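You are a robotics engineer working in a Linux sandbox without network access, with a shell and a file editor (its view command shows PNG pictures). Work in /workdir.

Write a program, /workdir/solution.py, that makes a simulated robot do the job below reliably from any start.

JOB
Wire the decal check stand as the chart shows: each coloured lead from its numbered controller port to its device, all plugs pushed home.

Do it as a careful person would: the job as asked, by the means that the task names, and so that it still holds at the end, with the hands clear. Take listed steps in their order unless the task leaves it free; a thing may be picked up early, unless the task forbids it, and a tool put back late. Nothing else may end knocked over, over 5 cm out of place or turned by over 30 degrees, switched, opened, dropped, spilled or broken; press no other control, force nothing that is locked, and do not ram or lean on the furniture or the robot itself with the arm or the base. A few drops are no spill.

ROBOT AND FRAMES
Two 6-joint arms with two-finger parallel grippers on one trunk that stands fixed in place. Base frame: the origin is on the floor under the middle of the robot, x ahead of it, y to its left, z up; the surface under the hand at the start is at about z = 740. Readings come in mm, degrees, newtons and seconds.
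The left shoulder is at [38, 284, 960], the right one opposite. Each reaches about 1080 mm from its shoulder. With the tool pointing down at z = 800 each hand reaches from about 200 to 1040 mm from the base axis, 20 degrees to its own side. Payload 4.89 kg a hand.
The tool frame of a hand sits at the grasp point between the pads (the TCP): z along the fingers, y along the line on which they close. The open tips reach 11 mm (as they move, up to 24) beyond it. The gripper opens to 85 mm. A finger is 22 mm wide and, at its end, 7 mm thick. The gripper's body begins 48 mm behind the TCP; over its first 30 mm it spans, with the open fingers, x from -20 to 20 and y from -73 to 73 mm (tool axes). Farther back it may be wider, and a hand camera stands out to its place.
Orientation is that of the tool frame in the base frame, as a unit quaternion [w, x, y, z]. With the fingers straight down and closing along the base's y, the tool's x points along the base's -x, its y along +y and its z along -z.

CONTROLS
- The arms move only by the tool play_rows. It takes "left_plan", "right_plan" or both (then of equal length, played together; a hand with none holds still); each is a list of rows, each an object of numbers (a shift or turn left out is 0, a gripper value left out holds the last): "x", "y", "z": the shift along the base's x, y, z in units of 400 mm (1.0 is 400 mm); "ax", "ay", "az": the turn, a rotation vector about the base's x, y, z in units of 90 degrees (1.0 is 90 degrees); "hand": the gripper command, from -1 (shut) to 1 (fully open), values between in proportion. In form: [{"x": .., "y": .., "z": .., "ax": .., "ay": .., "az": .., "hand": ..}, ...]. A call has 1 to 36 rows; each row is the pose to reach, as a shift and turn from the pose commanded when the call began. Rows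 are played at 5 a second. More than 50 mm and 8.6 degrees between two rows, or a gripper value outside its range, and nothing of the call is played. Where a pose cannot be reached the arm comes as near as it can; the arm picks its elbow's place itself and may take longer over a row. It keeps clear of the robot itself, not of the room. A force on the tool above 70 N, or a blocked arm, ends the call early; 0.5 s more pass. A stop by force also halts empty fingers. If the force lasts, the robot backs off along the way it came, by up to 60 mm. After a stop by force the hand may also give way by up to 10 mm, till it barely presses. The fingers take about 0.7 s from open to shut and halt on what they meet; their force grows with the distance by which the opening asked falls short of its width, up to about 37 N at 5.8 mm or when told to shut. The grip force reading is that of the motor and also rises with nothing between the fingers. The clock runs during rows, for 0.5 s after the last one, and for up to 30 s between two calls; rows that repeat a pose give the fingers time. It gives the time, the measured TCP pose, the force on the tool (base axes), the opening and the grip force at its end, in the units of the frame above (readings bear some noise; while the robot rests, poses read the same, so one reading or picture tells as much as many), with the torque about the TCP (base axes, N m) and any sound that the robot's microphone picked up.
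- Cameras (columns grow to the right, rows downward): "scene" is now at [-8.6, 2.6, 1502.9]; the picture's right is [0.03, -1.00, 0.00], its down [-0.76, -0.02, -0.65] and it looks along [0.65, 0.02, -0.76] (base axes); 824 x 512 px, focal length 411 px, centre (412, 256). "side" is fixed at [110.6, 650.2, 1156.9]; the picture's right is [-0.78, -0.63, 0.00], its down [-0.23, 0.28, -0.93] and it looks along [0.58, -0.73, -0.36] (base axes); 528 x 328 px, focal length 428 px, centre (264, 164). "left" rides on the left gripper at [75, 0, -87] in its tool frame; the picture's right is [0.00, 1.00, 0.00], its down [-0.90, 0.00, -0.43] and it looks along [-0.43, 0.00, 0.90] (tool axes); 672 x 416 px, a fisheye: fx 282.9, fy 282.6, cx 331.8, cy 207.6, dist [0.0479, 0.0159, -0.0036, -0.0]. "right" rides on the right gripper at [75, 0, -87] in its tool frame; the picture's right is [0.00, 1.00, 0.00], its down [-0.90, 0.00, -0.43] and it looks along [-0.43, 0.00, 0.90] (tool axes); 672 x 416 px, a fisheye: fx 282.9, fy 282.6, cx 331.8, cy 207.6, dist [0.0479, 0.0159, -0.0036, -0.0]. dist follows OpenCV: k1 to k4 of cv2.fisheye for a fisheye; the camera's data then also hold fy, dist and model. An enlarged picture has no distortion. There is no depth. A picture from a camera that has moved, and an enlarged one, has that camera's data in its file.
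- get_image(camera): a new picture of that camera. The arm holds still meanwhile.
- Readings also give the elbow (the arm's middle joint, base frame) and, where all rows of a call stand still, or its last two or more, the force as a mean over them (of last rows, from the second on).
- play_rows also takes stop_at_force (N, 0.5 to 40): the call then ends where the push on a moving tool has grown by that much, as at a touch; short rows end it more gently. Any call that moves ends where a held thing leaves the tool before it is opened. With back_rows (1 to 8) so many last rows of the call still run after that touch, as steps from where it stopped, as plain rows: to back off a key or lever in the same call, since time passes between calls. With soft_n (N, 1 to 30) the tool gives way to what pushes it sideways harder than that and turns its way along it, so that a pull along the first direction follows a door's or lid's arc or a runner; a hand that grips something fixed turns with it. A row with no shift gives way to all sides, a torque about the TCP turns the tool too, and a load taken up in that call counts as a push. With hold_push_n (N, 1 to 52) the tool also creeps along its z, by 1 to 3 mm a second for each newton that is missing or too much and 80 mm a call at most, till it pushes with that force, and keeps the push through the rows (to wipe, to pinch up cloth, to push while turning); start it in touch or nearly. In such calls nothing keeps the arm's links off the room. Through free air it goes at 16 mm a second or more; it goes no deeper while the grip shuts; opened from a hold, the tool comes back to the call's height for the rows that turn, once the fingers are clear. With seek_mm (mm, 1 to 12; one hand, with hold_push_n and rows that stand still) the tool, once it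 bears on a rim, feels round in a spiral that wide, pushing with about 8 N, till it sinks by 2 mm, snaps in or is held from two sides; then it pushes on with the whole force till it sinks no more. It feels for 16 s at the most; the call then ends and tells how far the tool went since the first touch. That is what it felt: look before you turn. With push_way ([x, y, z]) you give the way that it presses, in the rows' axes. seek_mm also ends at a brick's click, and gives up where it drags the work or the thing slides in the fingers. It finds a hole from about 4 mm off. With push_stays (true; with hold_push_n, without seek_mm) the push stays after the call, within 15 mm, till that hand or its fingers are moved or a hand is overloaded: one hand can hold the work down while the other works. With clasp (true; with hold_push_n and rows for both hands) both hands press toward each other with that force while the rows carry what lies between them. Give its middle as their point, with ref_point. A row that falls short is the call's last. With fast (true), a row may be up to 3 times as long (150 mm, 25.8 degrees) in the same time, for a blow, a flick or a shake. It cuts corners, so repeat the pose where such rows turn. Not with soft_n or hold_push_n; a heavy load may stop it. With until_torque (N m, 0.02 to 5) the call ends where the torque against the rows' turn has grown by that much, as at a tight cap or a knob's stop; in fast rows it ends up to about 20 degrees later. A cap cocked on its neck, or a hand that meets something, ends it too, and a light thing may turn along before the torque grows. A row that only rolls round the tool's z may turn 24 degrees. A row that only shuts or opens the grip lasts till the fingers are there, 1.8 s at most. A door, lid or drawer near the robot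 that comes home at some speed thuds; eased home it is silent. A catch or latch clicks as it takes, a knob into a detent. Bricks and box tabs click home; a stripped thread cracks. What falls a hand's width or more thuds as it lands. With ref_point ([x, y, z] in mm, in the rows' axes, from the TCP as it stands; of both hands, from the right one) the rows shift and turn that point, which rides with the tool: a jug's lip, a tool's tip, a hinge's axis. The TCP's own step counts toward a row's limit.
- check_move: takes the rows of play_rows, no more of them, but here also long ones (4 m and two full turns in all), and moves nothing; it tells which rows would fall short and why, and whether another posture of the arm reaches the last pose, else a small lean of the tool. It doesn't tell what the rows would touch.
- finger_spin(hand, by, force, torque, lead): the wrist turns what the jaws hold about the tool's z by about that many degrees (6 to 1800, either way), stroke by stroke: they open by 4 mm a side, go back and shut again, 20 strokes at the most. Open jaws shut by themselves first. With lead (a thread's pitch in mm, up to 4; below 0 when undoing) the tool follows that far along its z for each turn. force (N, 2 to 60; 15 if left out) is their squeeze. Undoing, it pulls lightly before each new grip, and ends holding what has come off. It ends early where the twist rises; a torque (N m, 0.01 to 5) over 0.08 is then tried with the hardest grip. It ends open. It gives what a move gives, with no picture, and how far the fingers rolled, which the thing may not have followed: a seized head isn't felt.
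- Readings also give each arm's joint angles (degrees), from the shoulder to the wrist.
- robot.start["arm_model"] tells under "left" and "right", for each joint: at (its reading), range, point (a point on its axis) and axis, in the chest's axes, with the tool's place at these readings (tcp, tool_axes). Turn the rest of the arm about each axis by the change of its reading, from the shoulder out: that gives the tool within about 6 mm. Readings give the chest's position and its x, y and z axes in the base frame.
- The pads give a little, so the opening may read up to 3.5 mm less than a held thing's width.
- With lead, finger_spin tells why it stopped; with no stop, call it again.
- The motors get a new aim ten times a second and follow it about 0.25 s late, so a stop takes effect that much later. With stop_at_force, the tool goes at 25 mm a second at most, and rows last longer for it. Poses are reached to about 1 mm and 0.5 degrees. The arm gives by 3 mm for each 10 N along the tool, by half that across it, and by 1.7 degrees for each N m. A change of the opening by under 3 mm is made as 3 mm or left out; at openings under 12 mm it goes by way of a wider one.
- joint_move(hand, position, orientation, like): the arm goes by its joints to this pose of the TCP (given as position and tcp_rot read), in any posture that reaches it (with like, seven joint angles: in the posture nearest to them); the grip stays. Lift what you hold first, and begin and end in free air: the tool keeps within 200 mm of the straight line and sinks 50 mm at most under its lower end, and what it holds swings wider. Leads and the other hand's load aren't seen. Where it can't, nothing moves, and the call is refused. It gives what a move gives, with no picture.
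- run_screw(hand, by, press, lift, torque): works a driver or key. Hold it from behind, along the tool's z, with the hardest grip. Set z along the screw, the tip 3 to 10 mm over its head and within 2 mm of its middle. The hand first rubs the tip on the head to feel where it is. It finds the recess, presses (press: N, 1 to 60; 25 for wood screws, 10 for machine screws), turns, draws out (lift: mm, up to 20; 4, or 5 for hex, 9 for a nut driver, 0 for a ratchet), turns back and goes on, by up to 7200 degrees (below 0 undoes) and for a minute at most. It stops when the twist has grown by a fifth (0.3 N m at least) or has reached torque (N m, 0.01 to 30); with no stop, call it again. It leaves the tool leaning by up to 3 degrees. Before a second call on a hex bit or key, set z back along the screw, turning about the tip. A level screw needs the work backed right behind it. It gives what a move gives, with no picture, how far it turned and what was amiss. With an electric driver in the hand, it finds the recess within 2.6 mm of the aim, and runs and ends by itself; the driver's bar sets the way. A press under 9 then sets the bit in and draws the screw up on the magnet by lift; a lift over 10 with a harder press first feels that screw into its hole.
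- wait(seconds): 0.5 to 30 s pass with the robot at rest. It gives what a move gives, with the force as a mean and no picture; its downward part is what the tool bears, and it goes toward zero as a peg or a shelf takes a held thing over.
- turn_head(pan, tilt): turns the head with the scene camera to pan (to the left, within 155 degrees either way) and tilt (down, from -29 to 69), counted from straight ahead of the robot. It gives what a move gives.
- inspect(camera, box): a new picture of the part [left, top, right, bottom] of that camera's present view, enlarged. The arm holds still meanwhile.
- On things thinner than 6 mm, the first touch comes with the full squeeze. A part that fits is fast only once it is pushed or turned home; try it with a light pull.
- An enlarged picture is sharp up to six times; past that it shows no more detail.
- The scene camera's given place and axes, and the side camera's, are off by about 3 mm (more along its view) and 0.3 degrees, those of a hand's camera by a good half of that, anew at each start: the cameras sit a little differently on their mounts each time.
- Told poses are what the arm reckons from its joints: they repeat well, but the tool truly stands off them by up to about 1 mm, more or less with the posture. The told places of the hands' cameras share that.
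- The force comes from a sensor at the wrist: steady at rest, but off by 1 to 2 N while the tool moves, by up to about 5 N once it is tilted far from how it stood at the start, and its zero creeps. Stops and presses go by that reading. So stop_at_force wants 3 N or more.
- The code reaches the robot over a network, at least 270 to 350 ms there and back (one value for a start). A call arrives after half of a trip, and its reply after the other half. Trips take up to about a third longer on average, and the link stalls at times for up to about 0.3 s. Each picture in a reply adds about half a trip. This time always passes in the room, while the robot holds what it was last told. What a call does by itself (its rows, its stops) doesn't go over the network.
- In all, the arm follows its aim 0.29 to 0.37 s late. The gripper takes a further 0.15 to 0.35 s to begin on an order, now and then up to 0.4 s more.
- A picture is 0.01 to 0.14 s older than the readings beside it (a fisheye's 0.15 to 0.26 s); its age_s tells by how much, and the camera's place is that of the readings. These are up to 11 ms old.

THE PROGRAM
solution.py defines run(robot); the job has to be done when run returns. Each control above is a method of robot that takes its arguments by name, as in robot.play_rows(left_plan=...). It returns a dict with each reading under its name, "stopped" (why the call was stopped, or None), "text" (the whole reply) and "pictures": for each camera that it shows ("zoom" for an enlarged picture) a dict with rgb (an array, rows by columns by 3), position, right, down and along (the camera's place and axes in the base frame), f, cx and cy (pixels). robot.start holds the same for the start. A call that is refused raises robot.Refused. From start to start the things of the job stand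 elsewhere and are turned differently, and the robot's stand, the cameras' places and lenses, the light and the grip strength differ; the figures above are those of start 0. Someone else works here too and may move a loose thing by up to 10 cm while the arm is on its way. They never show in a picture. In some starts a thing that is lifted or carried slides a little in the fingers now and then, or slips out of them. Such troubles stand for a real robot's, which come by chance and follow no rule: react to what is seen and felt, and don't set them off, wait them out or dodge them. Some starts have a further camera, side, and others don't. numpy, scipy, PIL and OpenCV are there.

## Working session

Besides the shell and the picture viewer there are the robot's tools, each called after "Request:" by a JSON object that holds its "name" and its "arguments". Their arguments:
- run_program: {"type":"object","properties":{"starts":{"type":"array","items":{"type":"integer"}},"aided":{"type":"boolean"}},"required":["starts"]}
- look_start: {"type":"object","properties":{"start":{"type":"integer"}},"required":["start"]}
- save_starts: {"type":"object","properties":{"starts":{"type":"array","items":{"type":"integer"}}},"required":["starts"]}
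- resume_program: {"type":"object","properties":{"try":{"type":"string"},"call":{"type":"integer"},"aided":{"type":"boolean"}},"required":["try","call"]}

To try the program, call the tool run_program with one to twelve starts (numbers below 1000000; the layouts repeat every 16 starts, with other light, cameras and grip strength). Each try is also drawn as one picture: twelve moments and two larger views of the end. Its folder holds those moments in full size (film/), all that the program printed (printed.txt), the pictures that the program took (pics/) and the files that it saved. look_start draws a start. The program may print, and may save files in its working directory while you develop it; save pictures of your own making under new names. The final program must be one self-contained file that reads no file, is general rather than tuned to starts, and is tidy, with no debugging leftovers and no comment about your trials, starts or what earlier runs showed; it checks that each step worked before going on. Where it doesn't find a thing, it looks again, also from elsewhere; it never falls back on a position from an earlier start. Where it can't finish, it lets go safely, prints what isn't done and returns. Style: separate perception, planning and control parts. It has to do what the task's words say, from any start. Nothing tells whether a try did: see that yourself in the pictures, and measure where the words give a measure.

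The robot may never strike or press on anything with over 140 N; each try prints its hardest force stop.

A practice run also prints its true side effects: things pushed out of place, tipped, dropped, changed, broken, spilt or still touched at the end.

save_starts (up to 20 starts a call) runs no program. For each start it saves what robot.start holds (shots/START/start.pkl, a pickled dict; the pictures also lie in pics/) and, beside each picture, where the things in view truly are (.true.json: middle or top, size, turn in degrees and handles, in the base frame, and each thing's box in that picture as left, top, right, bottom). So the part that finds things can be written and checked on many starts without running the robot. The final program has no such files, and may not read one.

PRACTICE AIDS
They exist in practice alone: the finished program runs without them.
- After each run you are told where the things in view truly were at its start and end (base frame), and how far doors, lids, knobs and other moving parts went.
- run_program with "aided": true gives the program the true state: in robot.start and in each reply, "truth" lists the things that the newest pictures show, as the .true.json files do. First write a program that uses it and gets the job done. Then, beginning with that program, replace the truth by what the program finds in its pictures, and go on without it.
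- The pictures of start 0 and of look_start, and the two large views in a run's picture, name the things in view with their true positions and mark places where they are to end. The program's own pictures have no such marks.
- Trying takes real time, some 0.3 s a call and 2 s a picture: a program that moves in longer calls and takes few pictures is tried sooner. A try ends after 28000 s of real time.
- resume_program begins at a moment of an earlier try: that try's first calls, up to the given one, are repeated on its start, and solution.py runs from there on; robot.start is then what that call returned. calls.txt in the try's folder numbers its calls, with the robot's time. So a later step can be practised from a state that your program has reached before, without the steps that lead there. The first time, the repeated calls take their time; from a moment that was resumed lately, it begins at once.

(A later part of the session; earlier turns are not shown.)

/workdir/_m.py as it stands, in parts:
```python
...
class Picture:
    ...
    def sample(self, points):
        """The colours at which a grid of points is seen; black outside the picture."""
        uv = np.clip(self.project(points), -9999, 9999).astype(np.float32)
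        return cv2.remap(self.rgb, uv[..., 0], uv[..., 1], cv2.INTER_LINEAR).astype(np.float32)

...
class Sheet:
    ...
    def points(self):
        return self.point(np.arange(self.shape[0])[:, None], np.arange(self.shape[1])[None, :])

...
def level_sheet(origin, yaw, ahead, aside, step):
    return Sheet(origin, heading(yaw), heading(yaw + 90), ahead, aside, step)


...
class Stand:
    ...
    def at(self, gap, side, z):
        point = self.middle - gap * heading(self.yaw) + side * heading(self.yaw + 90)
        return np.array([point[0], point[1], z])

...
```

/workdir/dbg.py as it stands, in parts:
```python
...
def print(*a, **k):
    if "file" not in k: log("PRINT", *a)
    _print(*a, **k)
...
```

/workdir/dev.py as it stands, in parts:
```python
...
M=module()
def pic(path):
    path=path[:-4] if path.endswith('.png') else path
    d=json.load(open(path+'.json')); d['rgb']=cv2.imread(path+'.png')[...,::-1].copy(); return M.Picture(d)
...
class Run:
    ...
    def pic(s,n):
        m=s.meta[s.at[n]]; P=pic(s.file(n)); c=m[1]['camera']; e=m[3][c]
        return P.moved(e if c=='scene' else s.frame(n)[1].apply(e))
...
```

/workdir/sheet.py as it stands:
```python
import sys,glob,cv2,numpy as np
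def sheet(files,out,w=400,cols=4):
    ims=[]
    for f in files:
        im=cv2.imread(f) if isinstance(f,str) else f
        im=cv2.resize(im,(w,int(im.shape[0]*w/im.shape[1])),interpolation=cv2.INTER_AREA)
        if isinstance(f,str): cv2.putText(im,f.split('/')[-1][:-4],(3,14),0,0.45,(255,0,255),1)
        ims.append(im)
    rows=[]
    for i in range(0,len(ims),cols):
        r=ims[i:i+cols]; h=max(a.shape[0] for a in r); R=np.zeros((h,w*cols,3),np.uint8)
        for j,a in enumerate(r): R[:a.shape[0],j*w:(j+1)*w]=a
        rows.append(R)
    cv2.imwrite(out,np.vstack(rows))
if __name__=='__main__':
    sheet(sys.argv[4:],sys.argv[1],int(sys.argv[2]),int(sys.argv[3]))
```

```bash
cd /workdir && cat src/a_head.py src/e_control.py; cat lg.sh hv.py
```

```text
"""Wire the decal check stand: each coloured lead from its controller port to its device.

Parts: geometry, perception (pictures -> things), planning (things -> grasps and their order),
control (arm motions) and the job that ties them together. Units are mm, degrees and newtons.
"""
from collections import Counter
from contextlib import suppress
from copy import copy
from dataclasses import dataclass, field, replace
from functools import lru_cache
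from itertools import permutations

import cv2
import numpy as np
from scipy import ndimage
from scipy.optimize import least_squares, linear_sum_assignment
from scipy.spatial.distance import cdist
from scipy.spatial.transform import Rotation

TABLE_Z = 740.0
PORT_HEIGHT = 30.0          # of a port's middle over the table; the hand cameras measure it anew
BOX_HEIGHT = 60.0
PORT_COUNT = 6
BODY_LENGTH = 30.0          # the part of a plug that is gripped
BODY_HEIGHT = 14.0
SLEEVE_LENGTH = 11.0        # the tapered part between body and cord
CORD_WIDTH = 4.0
CORD_LENGTH = 390.0
CORD_STEP = 4.0             # between the points of a traced cord
HANDS = ("left", "right")
UP = np.array([0.0, 0.0, 1.0])

# Hue bands of the leads in degrees; the white lead is told by its brightness.
HUES = {"red": (-25, 10), "orange": (10, 35), "yellow": (35, 72), "green": (95, 175), "blue": (200, 255)}
COLOURS = (*HUES, "white")


@dataclass(frozen=True)
class Kind:
    """A kind of connector: the plug's body and metal nose, and the area of its port."""
    name: str
    width: float
    nose: float
    port_area: float
    flat: bool


KINDS = (Kind("jack", 14.0, 14.0, 16.0, False),
         Kind("barrel", 14.0, 9.0, 33.0, False),
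         Kind("flat", 18.0, 9.0, 75.0, True))


# ---------------------------------------------------------------------------- geometry

def heading(yaw):
    """The level unit vector at this angle from the base's x."""
    angle = np.radians(yaw)
    return np.stack([np.cos(angle), np.sin(angle), np.zeros_like(angle)], axis=-1)


def wrap(angle):
    return (angle + 180.0) % 360.0 - 180.0


def yaw_of(vector):
    return float(np.degrees(np.arctan2(vector[1], vector[0])))


def level_axes(yaw, pitch=0.0):
    """Rows ahead, left and up of a thing that points along `yaw`, its nose raised by `pitch`."""
    return Rotation.from_euler("ZY", [yaw, -pitch], degrees=True).as_matrix().T


def tool_rotation(yaw, lean):
    """Fingers down, closing across `yaw`, their tips leaning ahead by `lean`."""
    return Rotation.from_euler("ZY", [yaw, 180.0 - lean], degrees=True)


class Picture:
    """A picture with its camera (pinhole or fisheye)."""

    def __init__(self, data):
        self.rgb = np.ascontiguousarray(data["rgb"])
        self.position = np.array(data["position"], float)
        u, _, vt = np.linalg.svd(np.array([data["right"], data["down"], data["along"]], float))
        self.axes = u @ vt
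        self.focal = np.array([data["f"], data.get("fy", data["f"])], float)
        self.centre = np.array([data["cx"], data["cy"]], float)
        self.dist = np.array(data["dist"], float) if data.get("model") == "fisheye" else None
        self.size = np.array(self.rgb.shape[1::-1])

    def moved(self, shift):
        picture = copy(self)
        picture.position = self.position + shift
        return picture

    def project(self, points):
        q = (np.asarray(points, float) - self.position) @ self.axes.T
        if self.dist is None:
            return q[..., :2] / np.maximum(q[..., 2:], 1e-3) * self.focal + self.centre
        r = np.hypot(q[..., 0], q[..., 1]) + 1e-9
        theta = np.arctan2(r, q[..., 2])
        bent = theta * np.polyval([*self.dist[::-1], 1.0], theta * theta)
        return q[..., :2] * (bent / r)[..., None] * self.focal + self.centre

    def sample(self, points):
        """The colours at which a grid of points is seen; black outside the picture."""
        uv = np.clip(self.project(points), -9999, 9999).astype(np.float32)
        return cv2.remap(self.rgb, uv[..., 0], uv[..., 1], cv2.INTER_LINEAR).astype(np.float32)

    def box_round(self, points):
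        uv = self.project(points)
        low = np.clip(uv.min(0), 0, self.size - 20)
        high = np.clip(uv.max(0), low + 20, self.size)
        return [int(v) for v in (*low, *high)]


class Sheet:
    """A grid on a plane in the room: rows run along `first`, columns along `second`."""

    def __init__(self, origin, first, second, first_range, second_range, step):
        self.first, self.second, self.step = np.asarray(first), np.asarray(second), step
        self.corner = np.asarray(origin) + first_range[0] * self.first + second_range[0] * self.second
        self.shape = tuple(int(round((r[1] - r[0]) / step)) + 1 for r in (first_range, second_range))

    def point(self, row, col):
        row, col = np.asarray(row, float)[..., None], np.asarray(col, float)[..., None]
        return self.corner + self.step * (row * self.first + col * self.second)

    def cell(self, points):
        offset = (np.asarray(points, float) - self.corner) / self.step
        return offset @ self.first, offset @ self.second

    def behind(self, points, eye):
        """Where the lines of sight from `eye` through the points meet the sheet."""
        normal = np.cross(self.first, self.second)
        sight = np.asarray(points, float) - eye
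        return eye + sight * ((self.corner - eye) @ normal / (sight @ normal))[..., None]

    def points(self):
        return self.point(np.arange(self.shape[0])[:, None], np.arange(self.shape[1])[None, :])

    def read(self, image, points, outside=0.0):
        """The values of an image on this grid under the points."""
        rows, cols = self.cell(points)
        return ndimage.map_coordinates(image, [rows, cols], order=1, cval=outside)

    def cells(self, length):
        """A length as an odd number of cells."""
        return int(length / self.step) | 1


def level_sheet(origin, yaw, ahead, aside, step):
    return Sheet(origin, heading(yaw), heading(yaw + 90), ahead, aside, step)


def block_corners(origin, yaw, ahead, aside, up):
    return np.array([origin + a * heading(yaw) + s * heading(yaw + 90) + u * UP
                     for a in ahead for s in aside for u in up])




# ---------------------------------------------------------------------------- control

WIDE_OPEN = 85.0
FREE_STEP, CARRY_STEP, TURN_STEP = 45.0, 20.0, 8.0      # for each row
MOST_ROWS = 36
GIVE = 0.32                 # of the arm, in mm for each newton


class Setback(Exception):
    """A step did not work; the job looks again and goes on."""


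class Body:
    """The robot's arms, grippers and cameras."""

    def __init__(self, robot):
        self.robot = robot
        self.readings = dict(robot.start)
        self.aims = {hand: self.measured(hand) for hand in HANDS}      # as commanded: position, rotation
        self.poses = {hand: Pose(np.zeros(3), 0.0) for hand in HANDS}
        self.camera_errors = {camera: np.zeros(3) for camera in ("scene", *HANDS)}
        self.grip_boxes = {}
        for hand in HANDS:
            self.take_over(hand)
            position, rotation = self.aims[hand]
            corners = block_corners(np.zeros(3), 0, (-45, 50), (-26, 26), (19,))
            self.grip_boxes[hand] = Picture(robot.start["pictures"][hand]).box_round(position + rotation.apply(corners))

    def call(self, name, **arguments):
        try:
            reply = getattr(self.robot, name)(**arguments)
        except self.robot.Refused as refusal:
            raise Setback(f"{name} was refused ({refusal})") from refusal
        self.readings.update(reply)
        return reply

    def measured(self, hand):
        quaternion = np.roll(self.readings[hand + "_tcp_rot"], -1)
        return np.array(self.readings[hand + "_position"], float), Rotation.from_quat(quaternion)

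    def opening(self, hand):
        return self.readings[hand + "_gripper_width"]

    def force(self, hand):
        return np.array(self.readings[hand + "_contact_force"], float)

    def holds(self, hand, width):
        return abs(self.opening(hand) - width) < 1.3

    def take_over(self, hand):
        """Go on from where the hand really is."""
        position, rotation = self.aims[hand] = self.measured(hand)
        yaw = self.poses[hand].yaw
        yaw += wrap(yaw_of(rotation.apply([0, 1, 0])) - 90 - yaw)
        self.poses[hand] = Pose(position, yaw, float(np.degrees(np.arcsin(rotation.apply([0, 0, 1]) @ heading(yaw)))))

    def play(self, paths, opening=None, **options):
        """Play equally long lists of poses, one for each hand named; gives the last reply."""
        length = len(next(iter(paths.values())))
        for first in range(0, length, MOST_ROWS):
            plans = {}
            for hand, path in paths.items():
                position, rotation = self.aims[hand]
                plans[hand + "_plan"] = rows = []
                for pose in path[first:first + MOST_ROWS]:
                    values = np.r_[(pose.position - position) / 400,
                                   (pose.rotation * rotation.inv()).as_rotvec(degrees=True) / 90]
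                    rows.append(dict(zip(("x", "y", "z", "ax", "ay", "az"), map(float, values))))
                    if opening is not None:
                        rows[-1]["hand"] = float(min(2 * opening / WIDE_OPEN - 1, 1))
            reply = self.call("play_rows", **plans, **options)
            for hand, path in paths.items():
                pose = self.poses[hand] = path[:first + MOST_ROWS][-1]
                self.aims[hand] = pose.position, pose.rotation
                if reply["stopped"] or "hold_push_n" in options:
                    self.take_over(hand)
            if reply["stopped"]:
                break
        return reply

    def path(self, hand, goals, step):
        path = [self.poses[hand]]
        for goal in goals:
            start = path[-1]
            count = 1 + int(max(np.linalg.norm(goal.position - start.position) / step,
                                np.hypot(goal.yaw - start.yaw, goal.lean - start.lean) / TURN_STEP))
            path += [start.towards(goal, k / count) for k in range(1, count + 1)]
        return path[1:]

    def move(self, routes, opening=None, step=FREE_STEP, **options):
        """Take each hand through its list of poses; it is a setback if one doesn't arrive."""
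        for tolerance in (2.5, 6.0):
            paths = {hand: self.path(hand, goals, step) for hand, goals in routes.items()}
            length = max(map(len, paths.values())) + 1
            reply = self.play({hand: path + path[-1:] * (length - len(path)) for hand, path in paths.items()},
                              opening, **options)
            if reply["stopped"]:
                raise Setback(reply["stopped"])
            routes = {hand: goals[-1:] for hand, goals in routes.items()
                      if np.linalg.norm(self.measured(hand)[0] - goals[-1].position) > tolerance}
            if not routes:
                return
            for hand in routes:
                log("astray", self.measured(hand)[0] - self.poses[hand].position)
                self.take_over(hand)
        raise Setback("a hand fell short of its goal")

    def feel(self, hand, goals, force, step):
        """Move through poses till something holds the hand back; gives the way that is left."""
        self.play({hand: self.path(hand, goals, step) + goals[-1:]}, stop_at_force=force)
        return goals[-1].position - self.poses[hand].position

    def set_fingers(self, hand, opening):
        self.play({hand: [self.poses[hand]] * 4}, opening)
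        return self.opening(hand)

    def push(self, hand, way, force, **options):
        """Press along `way` and ease off again; tells whether a catch was heard."""
        reply = self.play({hand: [self.poses[hand]] * 10}, hold_push_n=force, push_way=list(map(float, way)), **options)
        if not reply["stopped"]:
            position, rotation = self.aims[hand]
            self.aims[hand] = position - GIVE * self.force(hand), rotation
            self.play({hand: [self.poses[hand]] * 3})
        return any(sound in reply["text"] for sound in ("snap", "click"))

    def look(self, camera, box=None):
        """A picture, or an enlarged part of it, with the camera's known error taken off."""
        if box is None:
            picture = Picture(self.call("get_image", camera=camera)["pictures"][camera])
        else:
            picture = Picture(self.call("inspect", camera=camera, box=box)["pictures"]["zoom"])
        error = self.camera_errors[camera]
        picture.position += self.measured(camera)[1].apply(error) if camera in HANDS else error
        return picture
# lg.sh run [width] [filter]
grep -vE "   \. " runs/$1/log.txt | sed -E 's/([0-9]\.[0-9])[0-9]+/\1/g; s/ from the left//; s/controller //; s/ +/ /g; s/\[ /[/g; s/Trying again: //; s/ 747\. ?\]/]/; s/the commanded.*//; s/, which is not.*//; s/\. /  /g; s/ +/ /g' | awk '/ order /{o=""; for(i=4;i<=NF;i++)o=o substr($i,1,1); next} /STEP/{printf "\n%s ",o} /down/&&!/\[.* -[0-9]/{next} {if(!/STEP/){$2=""; if(!/PRINT|close|pinch/)$1=""}; printf "%s|",$0}' | sed -E 's/ +/ /g; s/ t[0-9]+ STEP//; s/ ?\| ?/|/g; s/\[[-0-9. ]*\] (-?[0-9]+ 0\.[0-9])\|grasp/\1|grasp/; s/held \[[^]]*\]/h/g; s/down \[[^]]* -?0\.[0-9]* ?\]\|//g' | grep -E "${3:-.}" | cut -c1-${2:-400}; echo
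from dev import *
import sys,re
# head views of a run, rectified, only those that differ:  hv.py run [n ...]
out=[]
for a in sys.argv[1:]:
    d,_,ns=a.partition(':'); r=Run(d); st=r.stand; last=None
    steps={}
    for l in open(r.d+'/log.txt'):
        w=l.split()
        if len(w)>3 and w[2]=='STEP': cur=int(w[0]); steps[cur]=w[3][0]+' rest'*('REST' in l)
        elif len(w)>3 and w[2] in('SHIFT','PRINT') and steps: steps[cur]+=' '+w[2].lower()
    ns=[int(n) for n in ns.split(',')] if ns else [m[0] for m in r.meta if m[1]['camera']=='scene' and m[0]>13]
    for n in ns:
        P=r.pic(n); sh=M.level_sheet(st.at(0,0,747),st.yaw,(-360,40),(-490,490),1.0)
        im=P.sample(sh.points())[::-1,::-1,::-1]; im=np.clip(im*170/np.median(im[im>0]),0,255).astype(np.uint8).copy()
        b=cv2.blur(im,(5,5)).astype(int)
        if last is not None and (np.abs(b-last).max(2)>30).sum()<150: continue
        last=b; cv2.putText(im,'%s:%d %s'%(d[9:],n,steps.get(n,'')),(3,385),0,1.2,(255,0,255),2); out.append(im)
sheet(out,'v/a.png',*((490,4) if len(out)>12 else (660,3) if len(out)>4 else (980,2)))
```

```bash
cd /workdir && bash lg.sh 012_start101 330; ls runs/012_start101 runs/012_start101/film
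```

```text
 stand [884.5 -70.4 769.7] 0.1|
rgobwy 15 orange device 4 [814 -449.7] -24 0.8 REST [-55.9 -56.1 0 ] -8.5|17 close 0 0.8|grasp True 0.0|width 14.1|
rgobwy 26 orange port 4 [835.7 -403.9] -24 0.8 REST [-79.9 -56.2 0 ] -5.6|28 close 0 0.8|grasp True 0.0|width 14.1|
rgobwy 37 red port 6 [765.6 -264.7] -9 0.8|39 close 0 0.8|grasp True 0.0|width 14.1|h 0.2 1.0|h 0.2 0.0|push True 1.7 -5|
rgobwy 51 red device 6 [762.7 -318.5] -36 0.7|53 close 0 0.8|grasp True 0.0|width 13.7|h 0.1 1.0|h 0.1 -1.0|push False -4.1 -2|h 0.1 1.0|push True 0.8 -1|
gobwy 69 green port 5 [782.7 -125.7] -24 0.6|71 close 0 0.7|grasp True 0.0|width 14.1|h 0.1 -2.0|h 0.1 3.0|push True 2.4 -8|
gobwy 83 green device 5 [775.6 -197.4] -12 0.4|85 close 0 0.5|grasp False 3.9|SHIFT 0 -29 [-39.1 8.3 0 ] 0.0 0.3|width 8.4|slid [0 0 0.] 8.4|
gobwy 93 green device 5 [741.7 -199.] -18 0.6|95 close 0 0.7|grasp True 0.0|width 13.7|h 0.1 -2.0|h 0.1 1.0|push True 0.5 -7|
obwy 107 orange port 4 [753 -459.7] -30 0.8|109 close 0 0.9|grasp True 0.0|width 13.7|h 0.1 1.0|h 0.1 2.0|push True 2.1 -4|
obwy 121 yellow port 1 [754.1 -85.7] 69 0.7 REST [-0 16 0.] -5.0|123 close 0 0.8|grasp True 0.0|width 13.7|
obwy 132 orange device 4 [740.8 -450.8] -72 0.8|134 close 0 0.9|grasp True 0.0|width 13.7|h 0.2 2.0|h 0.2 -0.0|push True 1.5 -4|
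bwy 146 yellow device 1 [732.3 -8.1] 54 0.8 REST [-16 -16 0.] -3.8|148 close 3 0.9|grasp True 0.0|width 13.7|
bwy 157 blue device 3 [812.6 177.5] -36 0.7|159 close 0 0.8|grasp True 0.0|width 18.1|h 0.1 -0.0|h 0.1 3.0|push False -2.8 -1|h 0.1 1.0|push True 1.6 -1|astray [-1.1 1.6 2 ]|
bwy 177 blue port 2 [783.1 135.6] -18 0.6|179 close 0 0.7|grasp True 0.8|width 18.1|184 PRINT stopped in row 4 (right hand): the force on the tool changed by as much as was asked;|
bwy 188 blue port 2 [806.1 125.7] -12 0.8|190 close 0 0.7|grasp True 1.1|width 18.1|h 0.1 -1.0|h 0.1 2.0|push True 1.1 -5|check blue device 3 0.0 4.0|
bwy 206 blue device 3 [858.3 12.8] -18 0.8|208 close 0 0.8|grasp False 7.3|SHIFT 0 -29 [-47.6 15.5 0 ] 0.0 0.4|width 8.4|slid [0 0 0.] 8.4|
bwy 216 blue device 3 [826.3 33.5] -3 0.7|218 close 0 0.8|grasp True 0.0|width 18.1|h 0.1 0.0|h 0.1 1.0|push True 1.5 -4|
wy 230 white device 2 [699.7 186.2] 6 0.5|232 close 0 0.7|grasp True 0.0|width 18.1|h 0.2 3.0|h 0.2 2.0|push True 1.5 -3|
wy 244 white port 3 [723.2 108.4] -51 0.2|246 close 0 0.5|grasp False 1.6|SHIFT 0 -20 [-22 27.2 0 ] 0.0 0.3|width 18.1|slid [0 0 0.] 18.1|
wy 256 white port 3 [703 126.4] -66 0.3|258 close 0 0.7|grasp True 0.0|width 18.1|h 0.2 0.0|h 0.2 -1.0|push True 1.3 -5|
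y 270 yellow port 1 [753.2 -70.7] 69 0.7|272 close 3 0.9|grasp True 0.0|width 14.1|h 0.1 2.0|h 0.1 1.0|push True 0.8 -4|
y 284 yellow device 1 [708.3 -23.9] 45 0.6|286 close 3 0.7|grasp False 1.1|SHIFT 0 -12 [-16.7 -18.6 0 ] 0.0 0.2|width 13.7|slid [0 0 0.] 13.7|
y 296 yellow device 1 [690.7 -30.2] 54 0.8|298 close 3 0.9|grasp True 0.0|width 13.7|304 PRINT stopped in row 23 (left hand): the force on the tool changed by as much as was asked;|
y 308 yellow device 1 [689.4 -27.1] 18 0.7|310 close 0 0.7|grasp True 0.0|width 13.7|316 PRINT stopped in row 23 (left hand): the force on the tool changed by as much as was asked;|
y 320 yellow device 1 [686.4 -24.4] 9 0.6|322 close 0 0.7|grasp True 0.1|width 13.7|328 PRINT stopped in row 24 (left hand): the force on the tool changed by as much as was asked;|
y 332 yellow device 1 [683.4 -19.8] 0 0.6|334 close 3 0.6|grasp True 0.1|SHIFT 0 -20 [-23.9 7.3 0 ] 0.0 0.7|width 13.7|slid [0 0 0.] 13.7|
y 344 yellow device 1 [657.2 -6.3] 12 0.6|346 close 0 0.7|grasp True 0.0|width 13.7|astray [0.1 -2.9 0.3]|h 0.1 1.0|h 0.1 2.0|push False -3.1 -4|h 0.1 1.0|push True 1.6 -1|check red device 6 0.8 0.0|check green device 5 0.4 -0.0|check orange device 4 0.9 -1.0|check red port 6 0.8 -1.0|check green port 5 0.4 -1.0|check orange por

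runs/012_start101:
calls.txt
film
film.png
log.txt
pics
pics.pkl
printed.txt
solution.py
stand.pkl

runs/012_start101/film:
00_0s.png
01_43s.png
02_76s.png
03_131s.png
04_207s.png
05_287s.png
06_375s.png
07_535s.png
08_738s.png
09_975s.png
10_1107s.png
11_1261s.png
```

View /workdir/runs/012_start101/film.png

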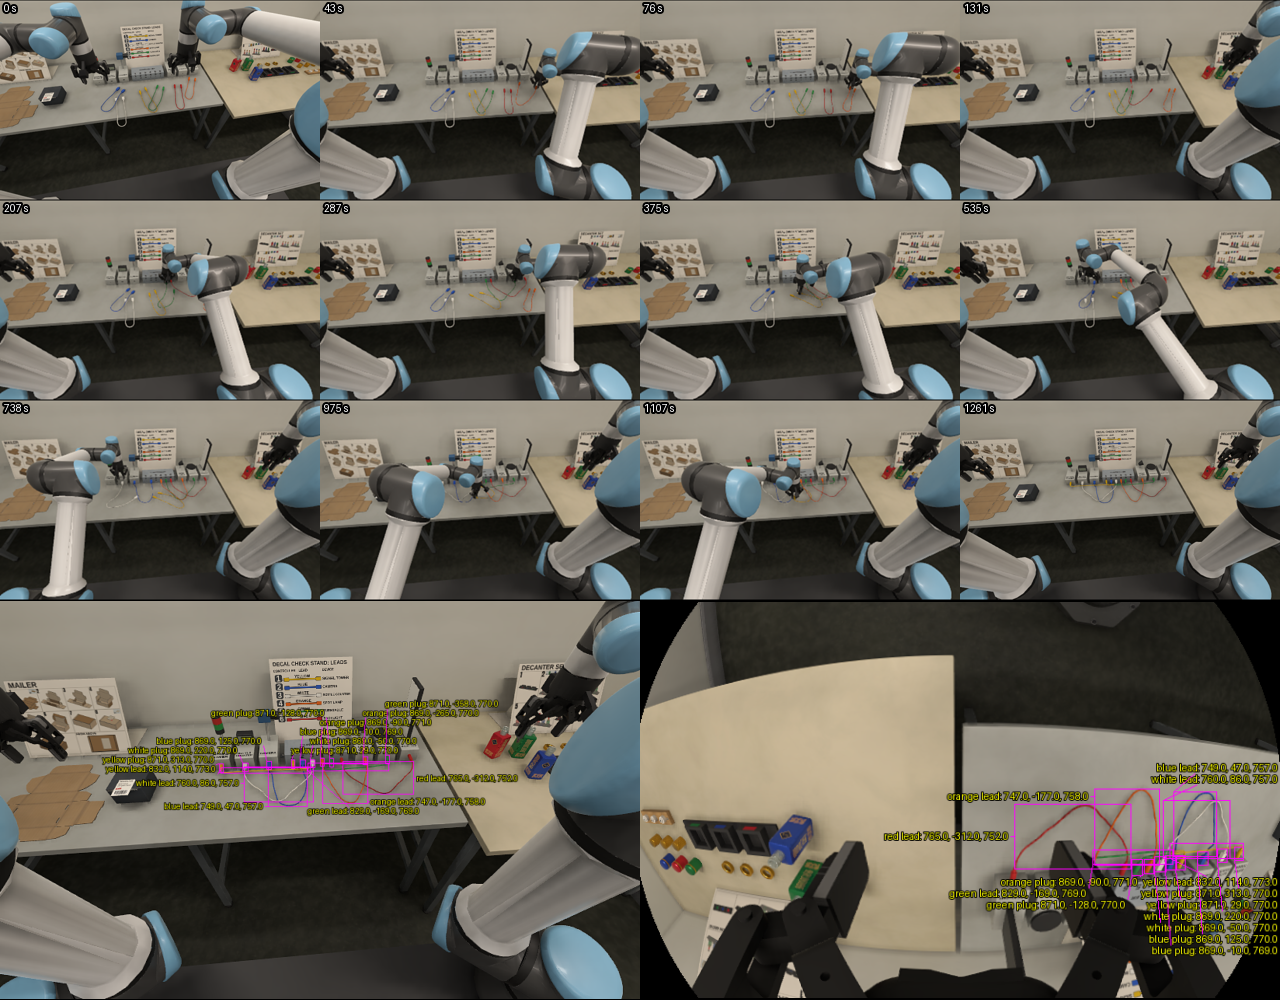

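```bash
cd /workdir && python3 hv.py 012_start101 && python3 -c "
from PIL import Image; print(Image.open('v/a.png').size)"
```

```text
(1960, 1400)
```

View /workdir/v/a.png

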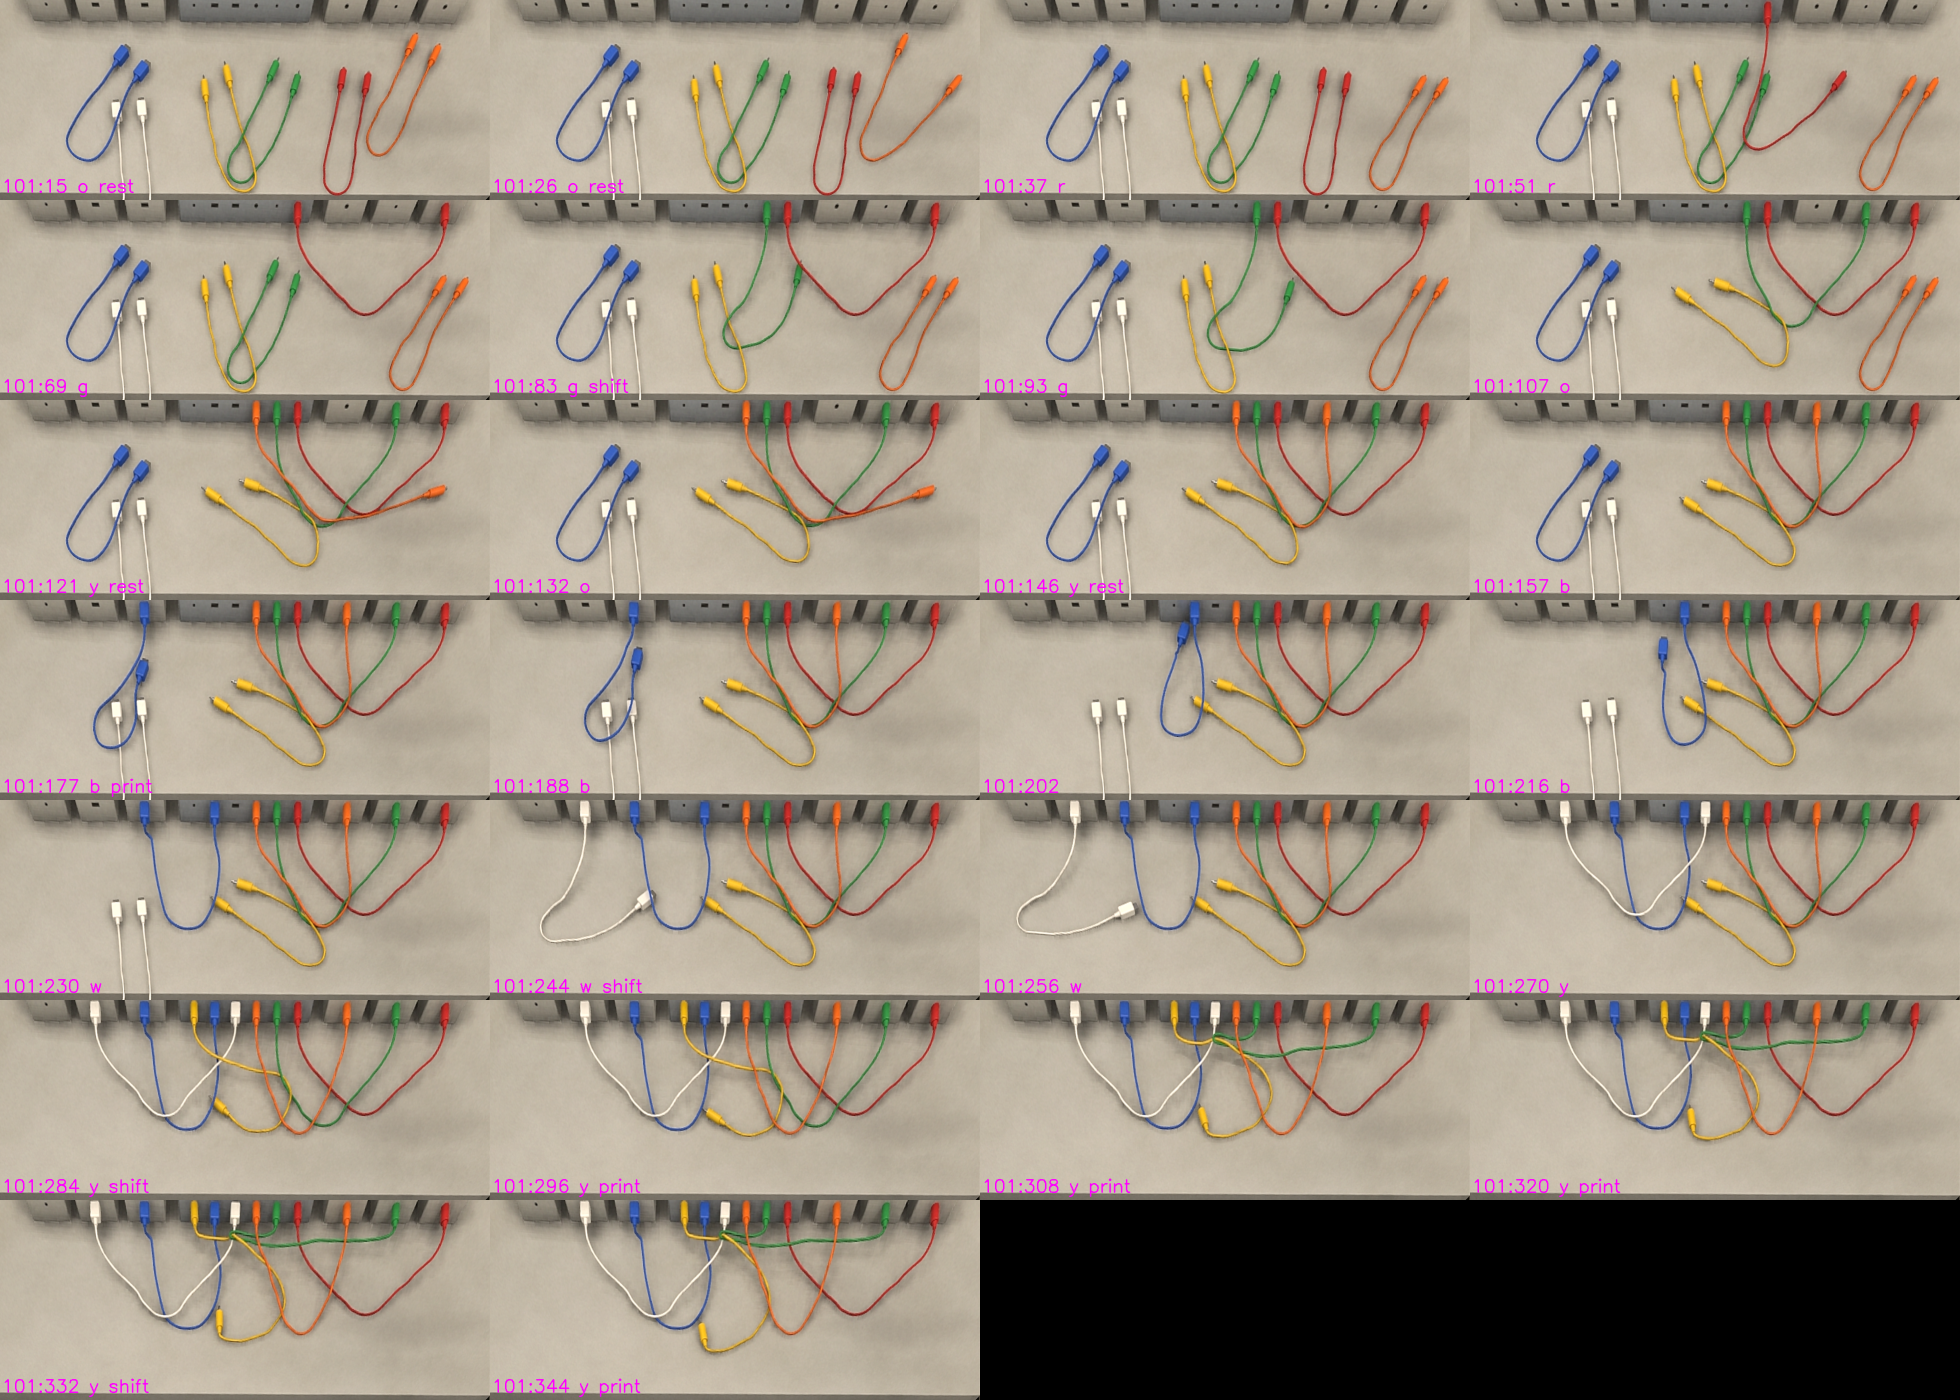

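```bash
cd /workdir && for s in 100 104 108 109 110 111 112 105 102 103 107; do echo == $s $(grep -c STEP runs/012_start$s/log.txt) steps, $(grep -c REST runs/012_start$s/log.txt) rests, $(grep -c SHIFT runs/012_start$s/log.txt) shifts, $(grep -c "push False" runs/012_start$s/log.txt) falsepush, $(grep -c astray runs/012_start$s/log.txt) astray, $(grep -c caught runs/012_start$s/log.txt) caught; done; cat > ends.py <<'E'
from dev import *
import sys,glob
# last picture of the film, and last head view of each run
out=[]
for d in sys.argv[1:]:
    r=Run(d); st=r.stand
    n=[m[0] for m in r.meta if m[1]['camera']=='scene'][-1]
    P=r.pic(n); sh=M.level_sheet(st.at(0,0,747),st.yaw,(-360,40),(-490,490),1.0)
    im=P.sample(sh.points())[::-1,::-1,::-1]; im=np.clip(im*170/np.median(im[im>0]),0,255).astype(np.uint8).copy()
    cv2.putText(im,'%s:%d'%(d[9:],n),(3,385),0,1.2,(255,0,255),2); out.append(im)
sheet(out,'v/a.png',660,3)
E
python3 ends.py $(ls runs | grep ^012); cat dbg.py
```

```text
== 100 18 steps, 5 rests, 1 shifts, 2 falsepush, 2 astray, 0 caught
== 104 18 steps, 6 rests, 0 shifts, 2 falsepush, 0 astray, 0 caught
== 108 22 steps, 8 rests, 2 shifts, 0 falsepush, 0 astray, 0 caught
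== 109 18 steps, 6 rests, 0 shifts, 1 falsepush, 0 astray, 0 caught
== 110 19 steps, 7 rests, 0 shifts, 1 falsepush, 0 astray, 0 caught
== 111 19 steps, 4 rests, 3 shifts, 0 falsepush, 0 astray, 0 caught
== 112 23 steps, 10 rests, 2 shifts, 1 falsepush, 0 astray, 0 caught
== 105 19 steps, 6 rests, 1 shifts, 0 falsepush, 0 astray, 0 caught
== 102 16 steps, 4 rests, 0 shifts, 0 falsepush, 0 astray, 0 caught
== 103 18 steps, 6 rests, 0 shifts, 0 falsepush, 0 astray, 0 caught
== 107 19 steps, 7 rests, 0 shifts, 1 falsepush, 0 astray, 0 caught


# ---- development only
import pickle as _pickle
np.set_printoptions(precision=1, suppress=True, linewidth=250)
_state = {"n": 0, "t": 0.0, "f": None, "pics": []}
def log(*a):
    if _state["f"] is None: _state["f"] = open("log.txt", "a")
    print("%d t%.0f" % (_state["n"], _state["t"]), *a, file=_state["f"], flush=True)
_print = print
def print(*a, **k):
    if "file" not in k: log("PRINT", *a)
    _print(*a, **k)
_call = Body.call
def _logged(self, name, **k):
    r = _call(self, name, **k)
    _state["n"] += 1; _state["t"] = r.get("time", _state["t"])
    extra = [l[:150] for l in r["text"].split("\n") if not l.startswith(("left", "right", "chest", "head", "time", "scene", "zoom"))]
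    if name == "play_rows":
        hs = [h for h in HANDS if h + "_plan" in k]
        log("  .", len(k[hs[0] + "_plan"]), *[(r[h + "_position"], r[h + "_contact_force"], r[h + "_gripper_width"]) for h in hs], *extra)
    if name in ("get_image", "inspect"):
        _state["pics"].append((_state["n"], k, {h: (self.readings[h + "_position"], self.readings[h + "_tcp_rot"]) for h in HANDS}, dict(self.camera_errors), r.get("truth")))
        _pickle.dump(_state["pics"], open("pics.pkl", "wb"))
    return r
Body.call = _logged
_run = run
def run(robot):
    job = Job(robot)
    try:
        job.work()
    finally:
        if job.stand: _pickle.dump(dict(middle=job.stand.middle, yaw=job.stand.yaw, ports=[(p.name, p.kind.name, p.place, p.seen_by, p.colour) for p in job.stand.ports]), open("stand.pkl", "wb"))
```

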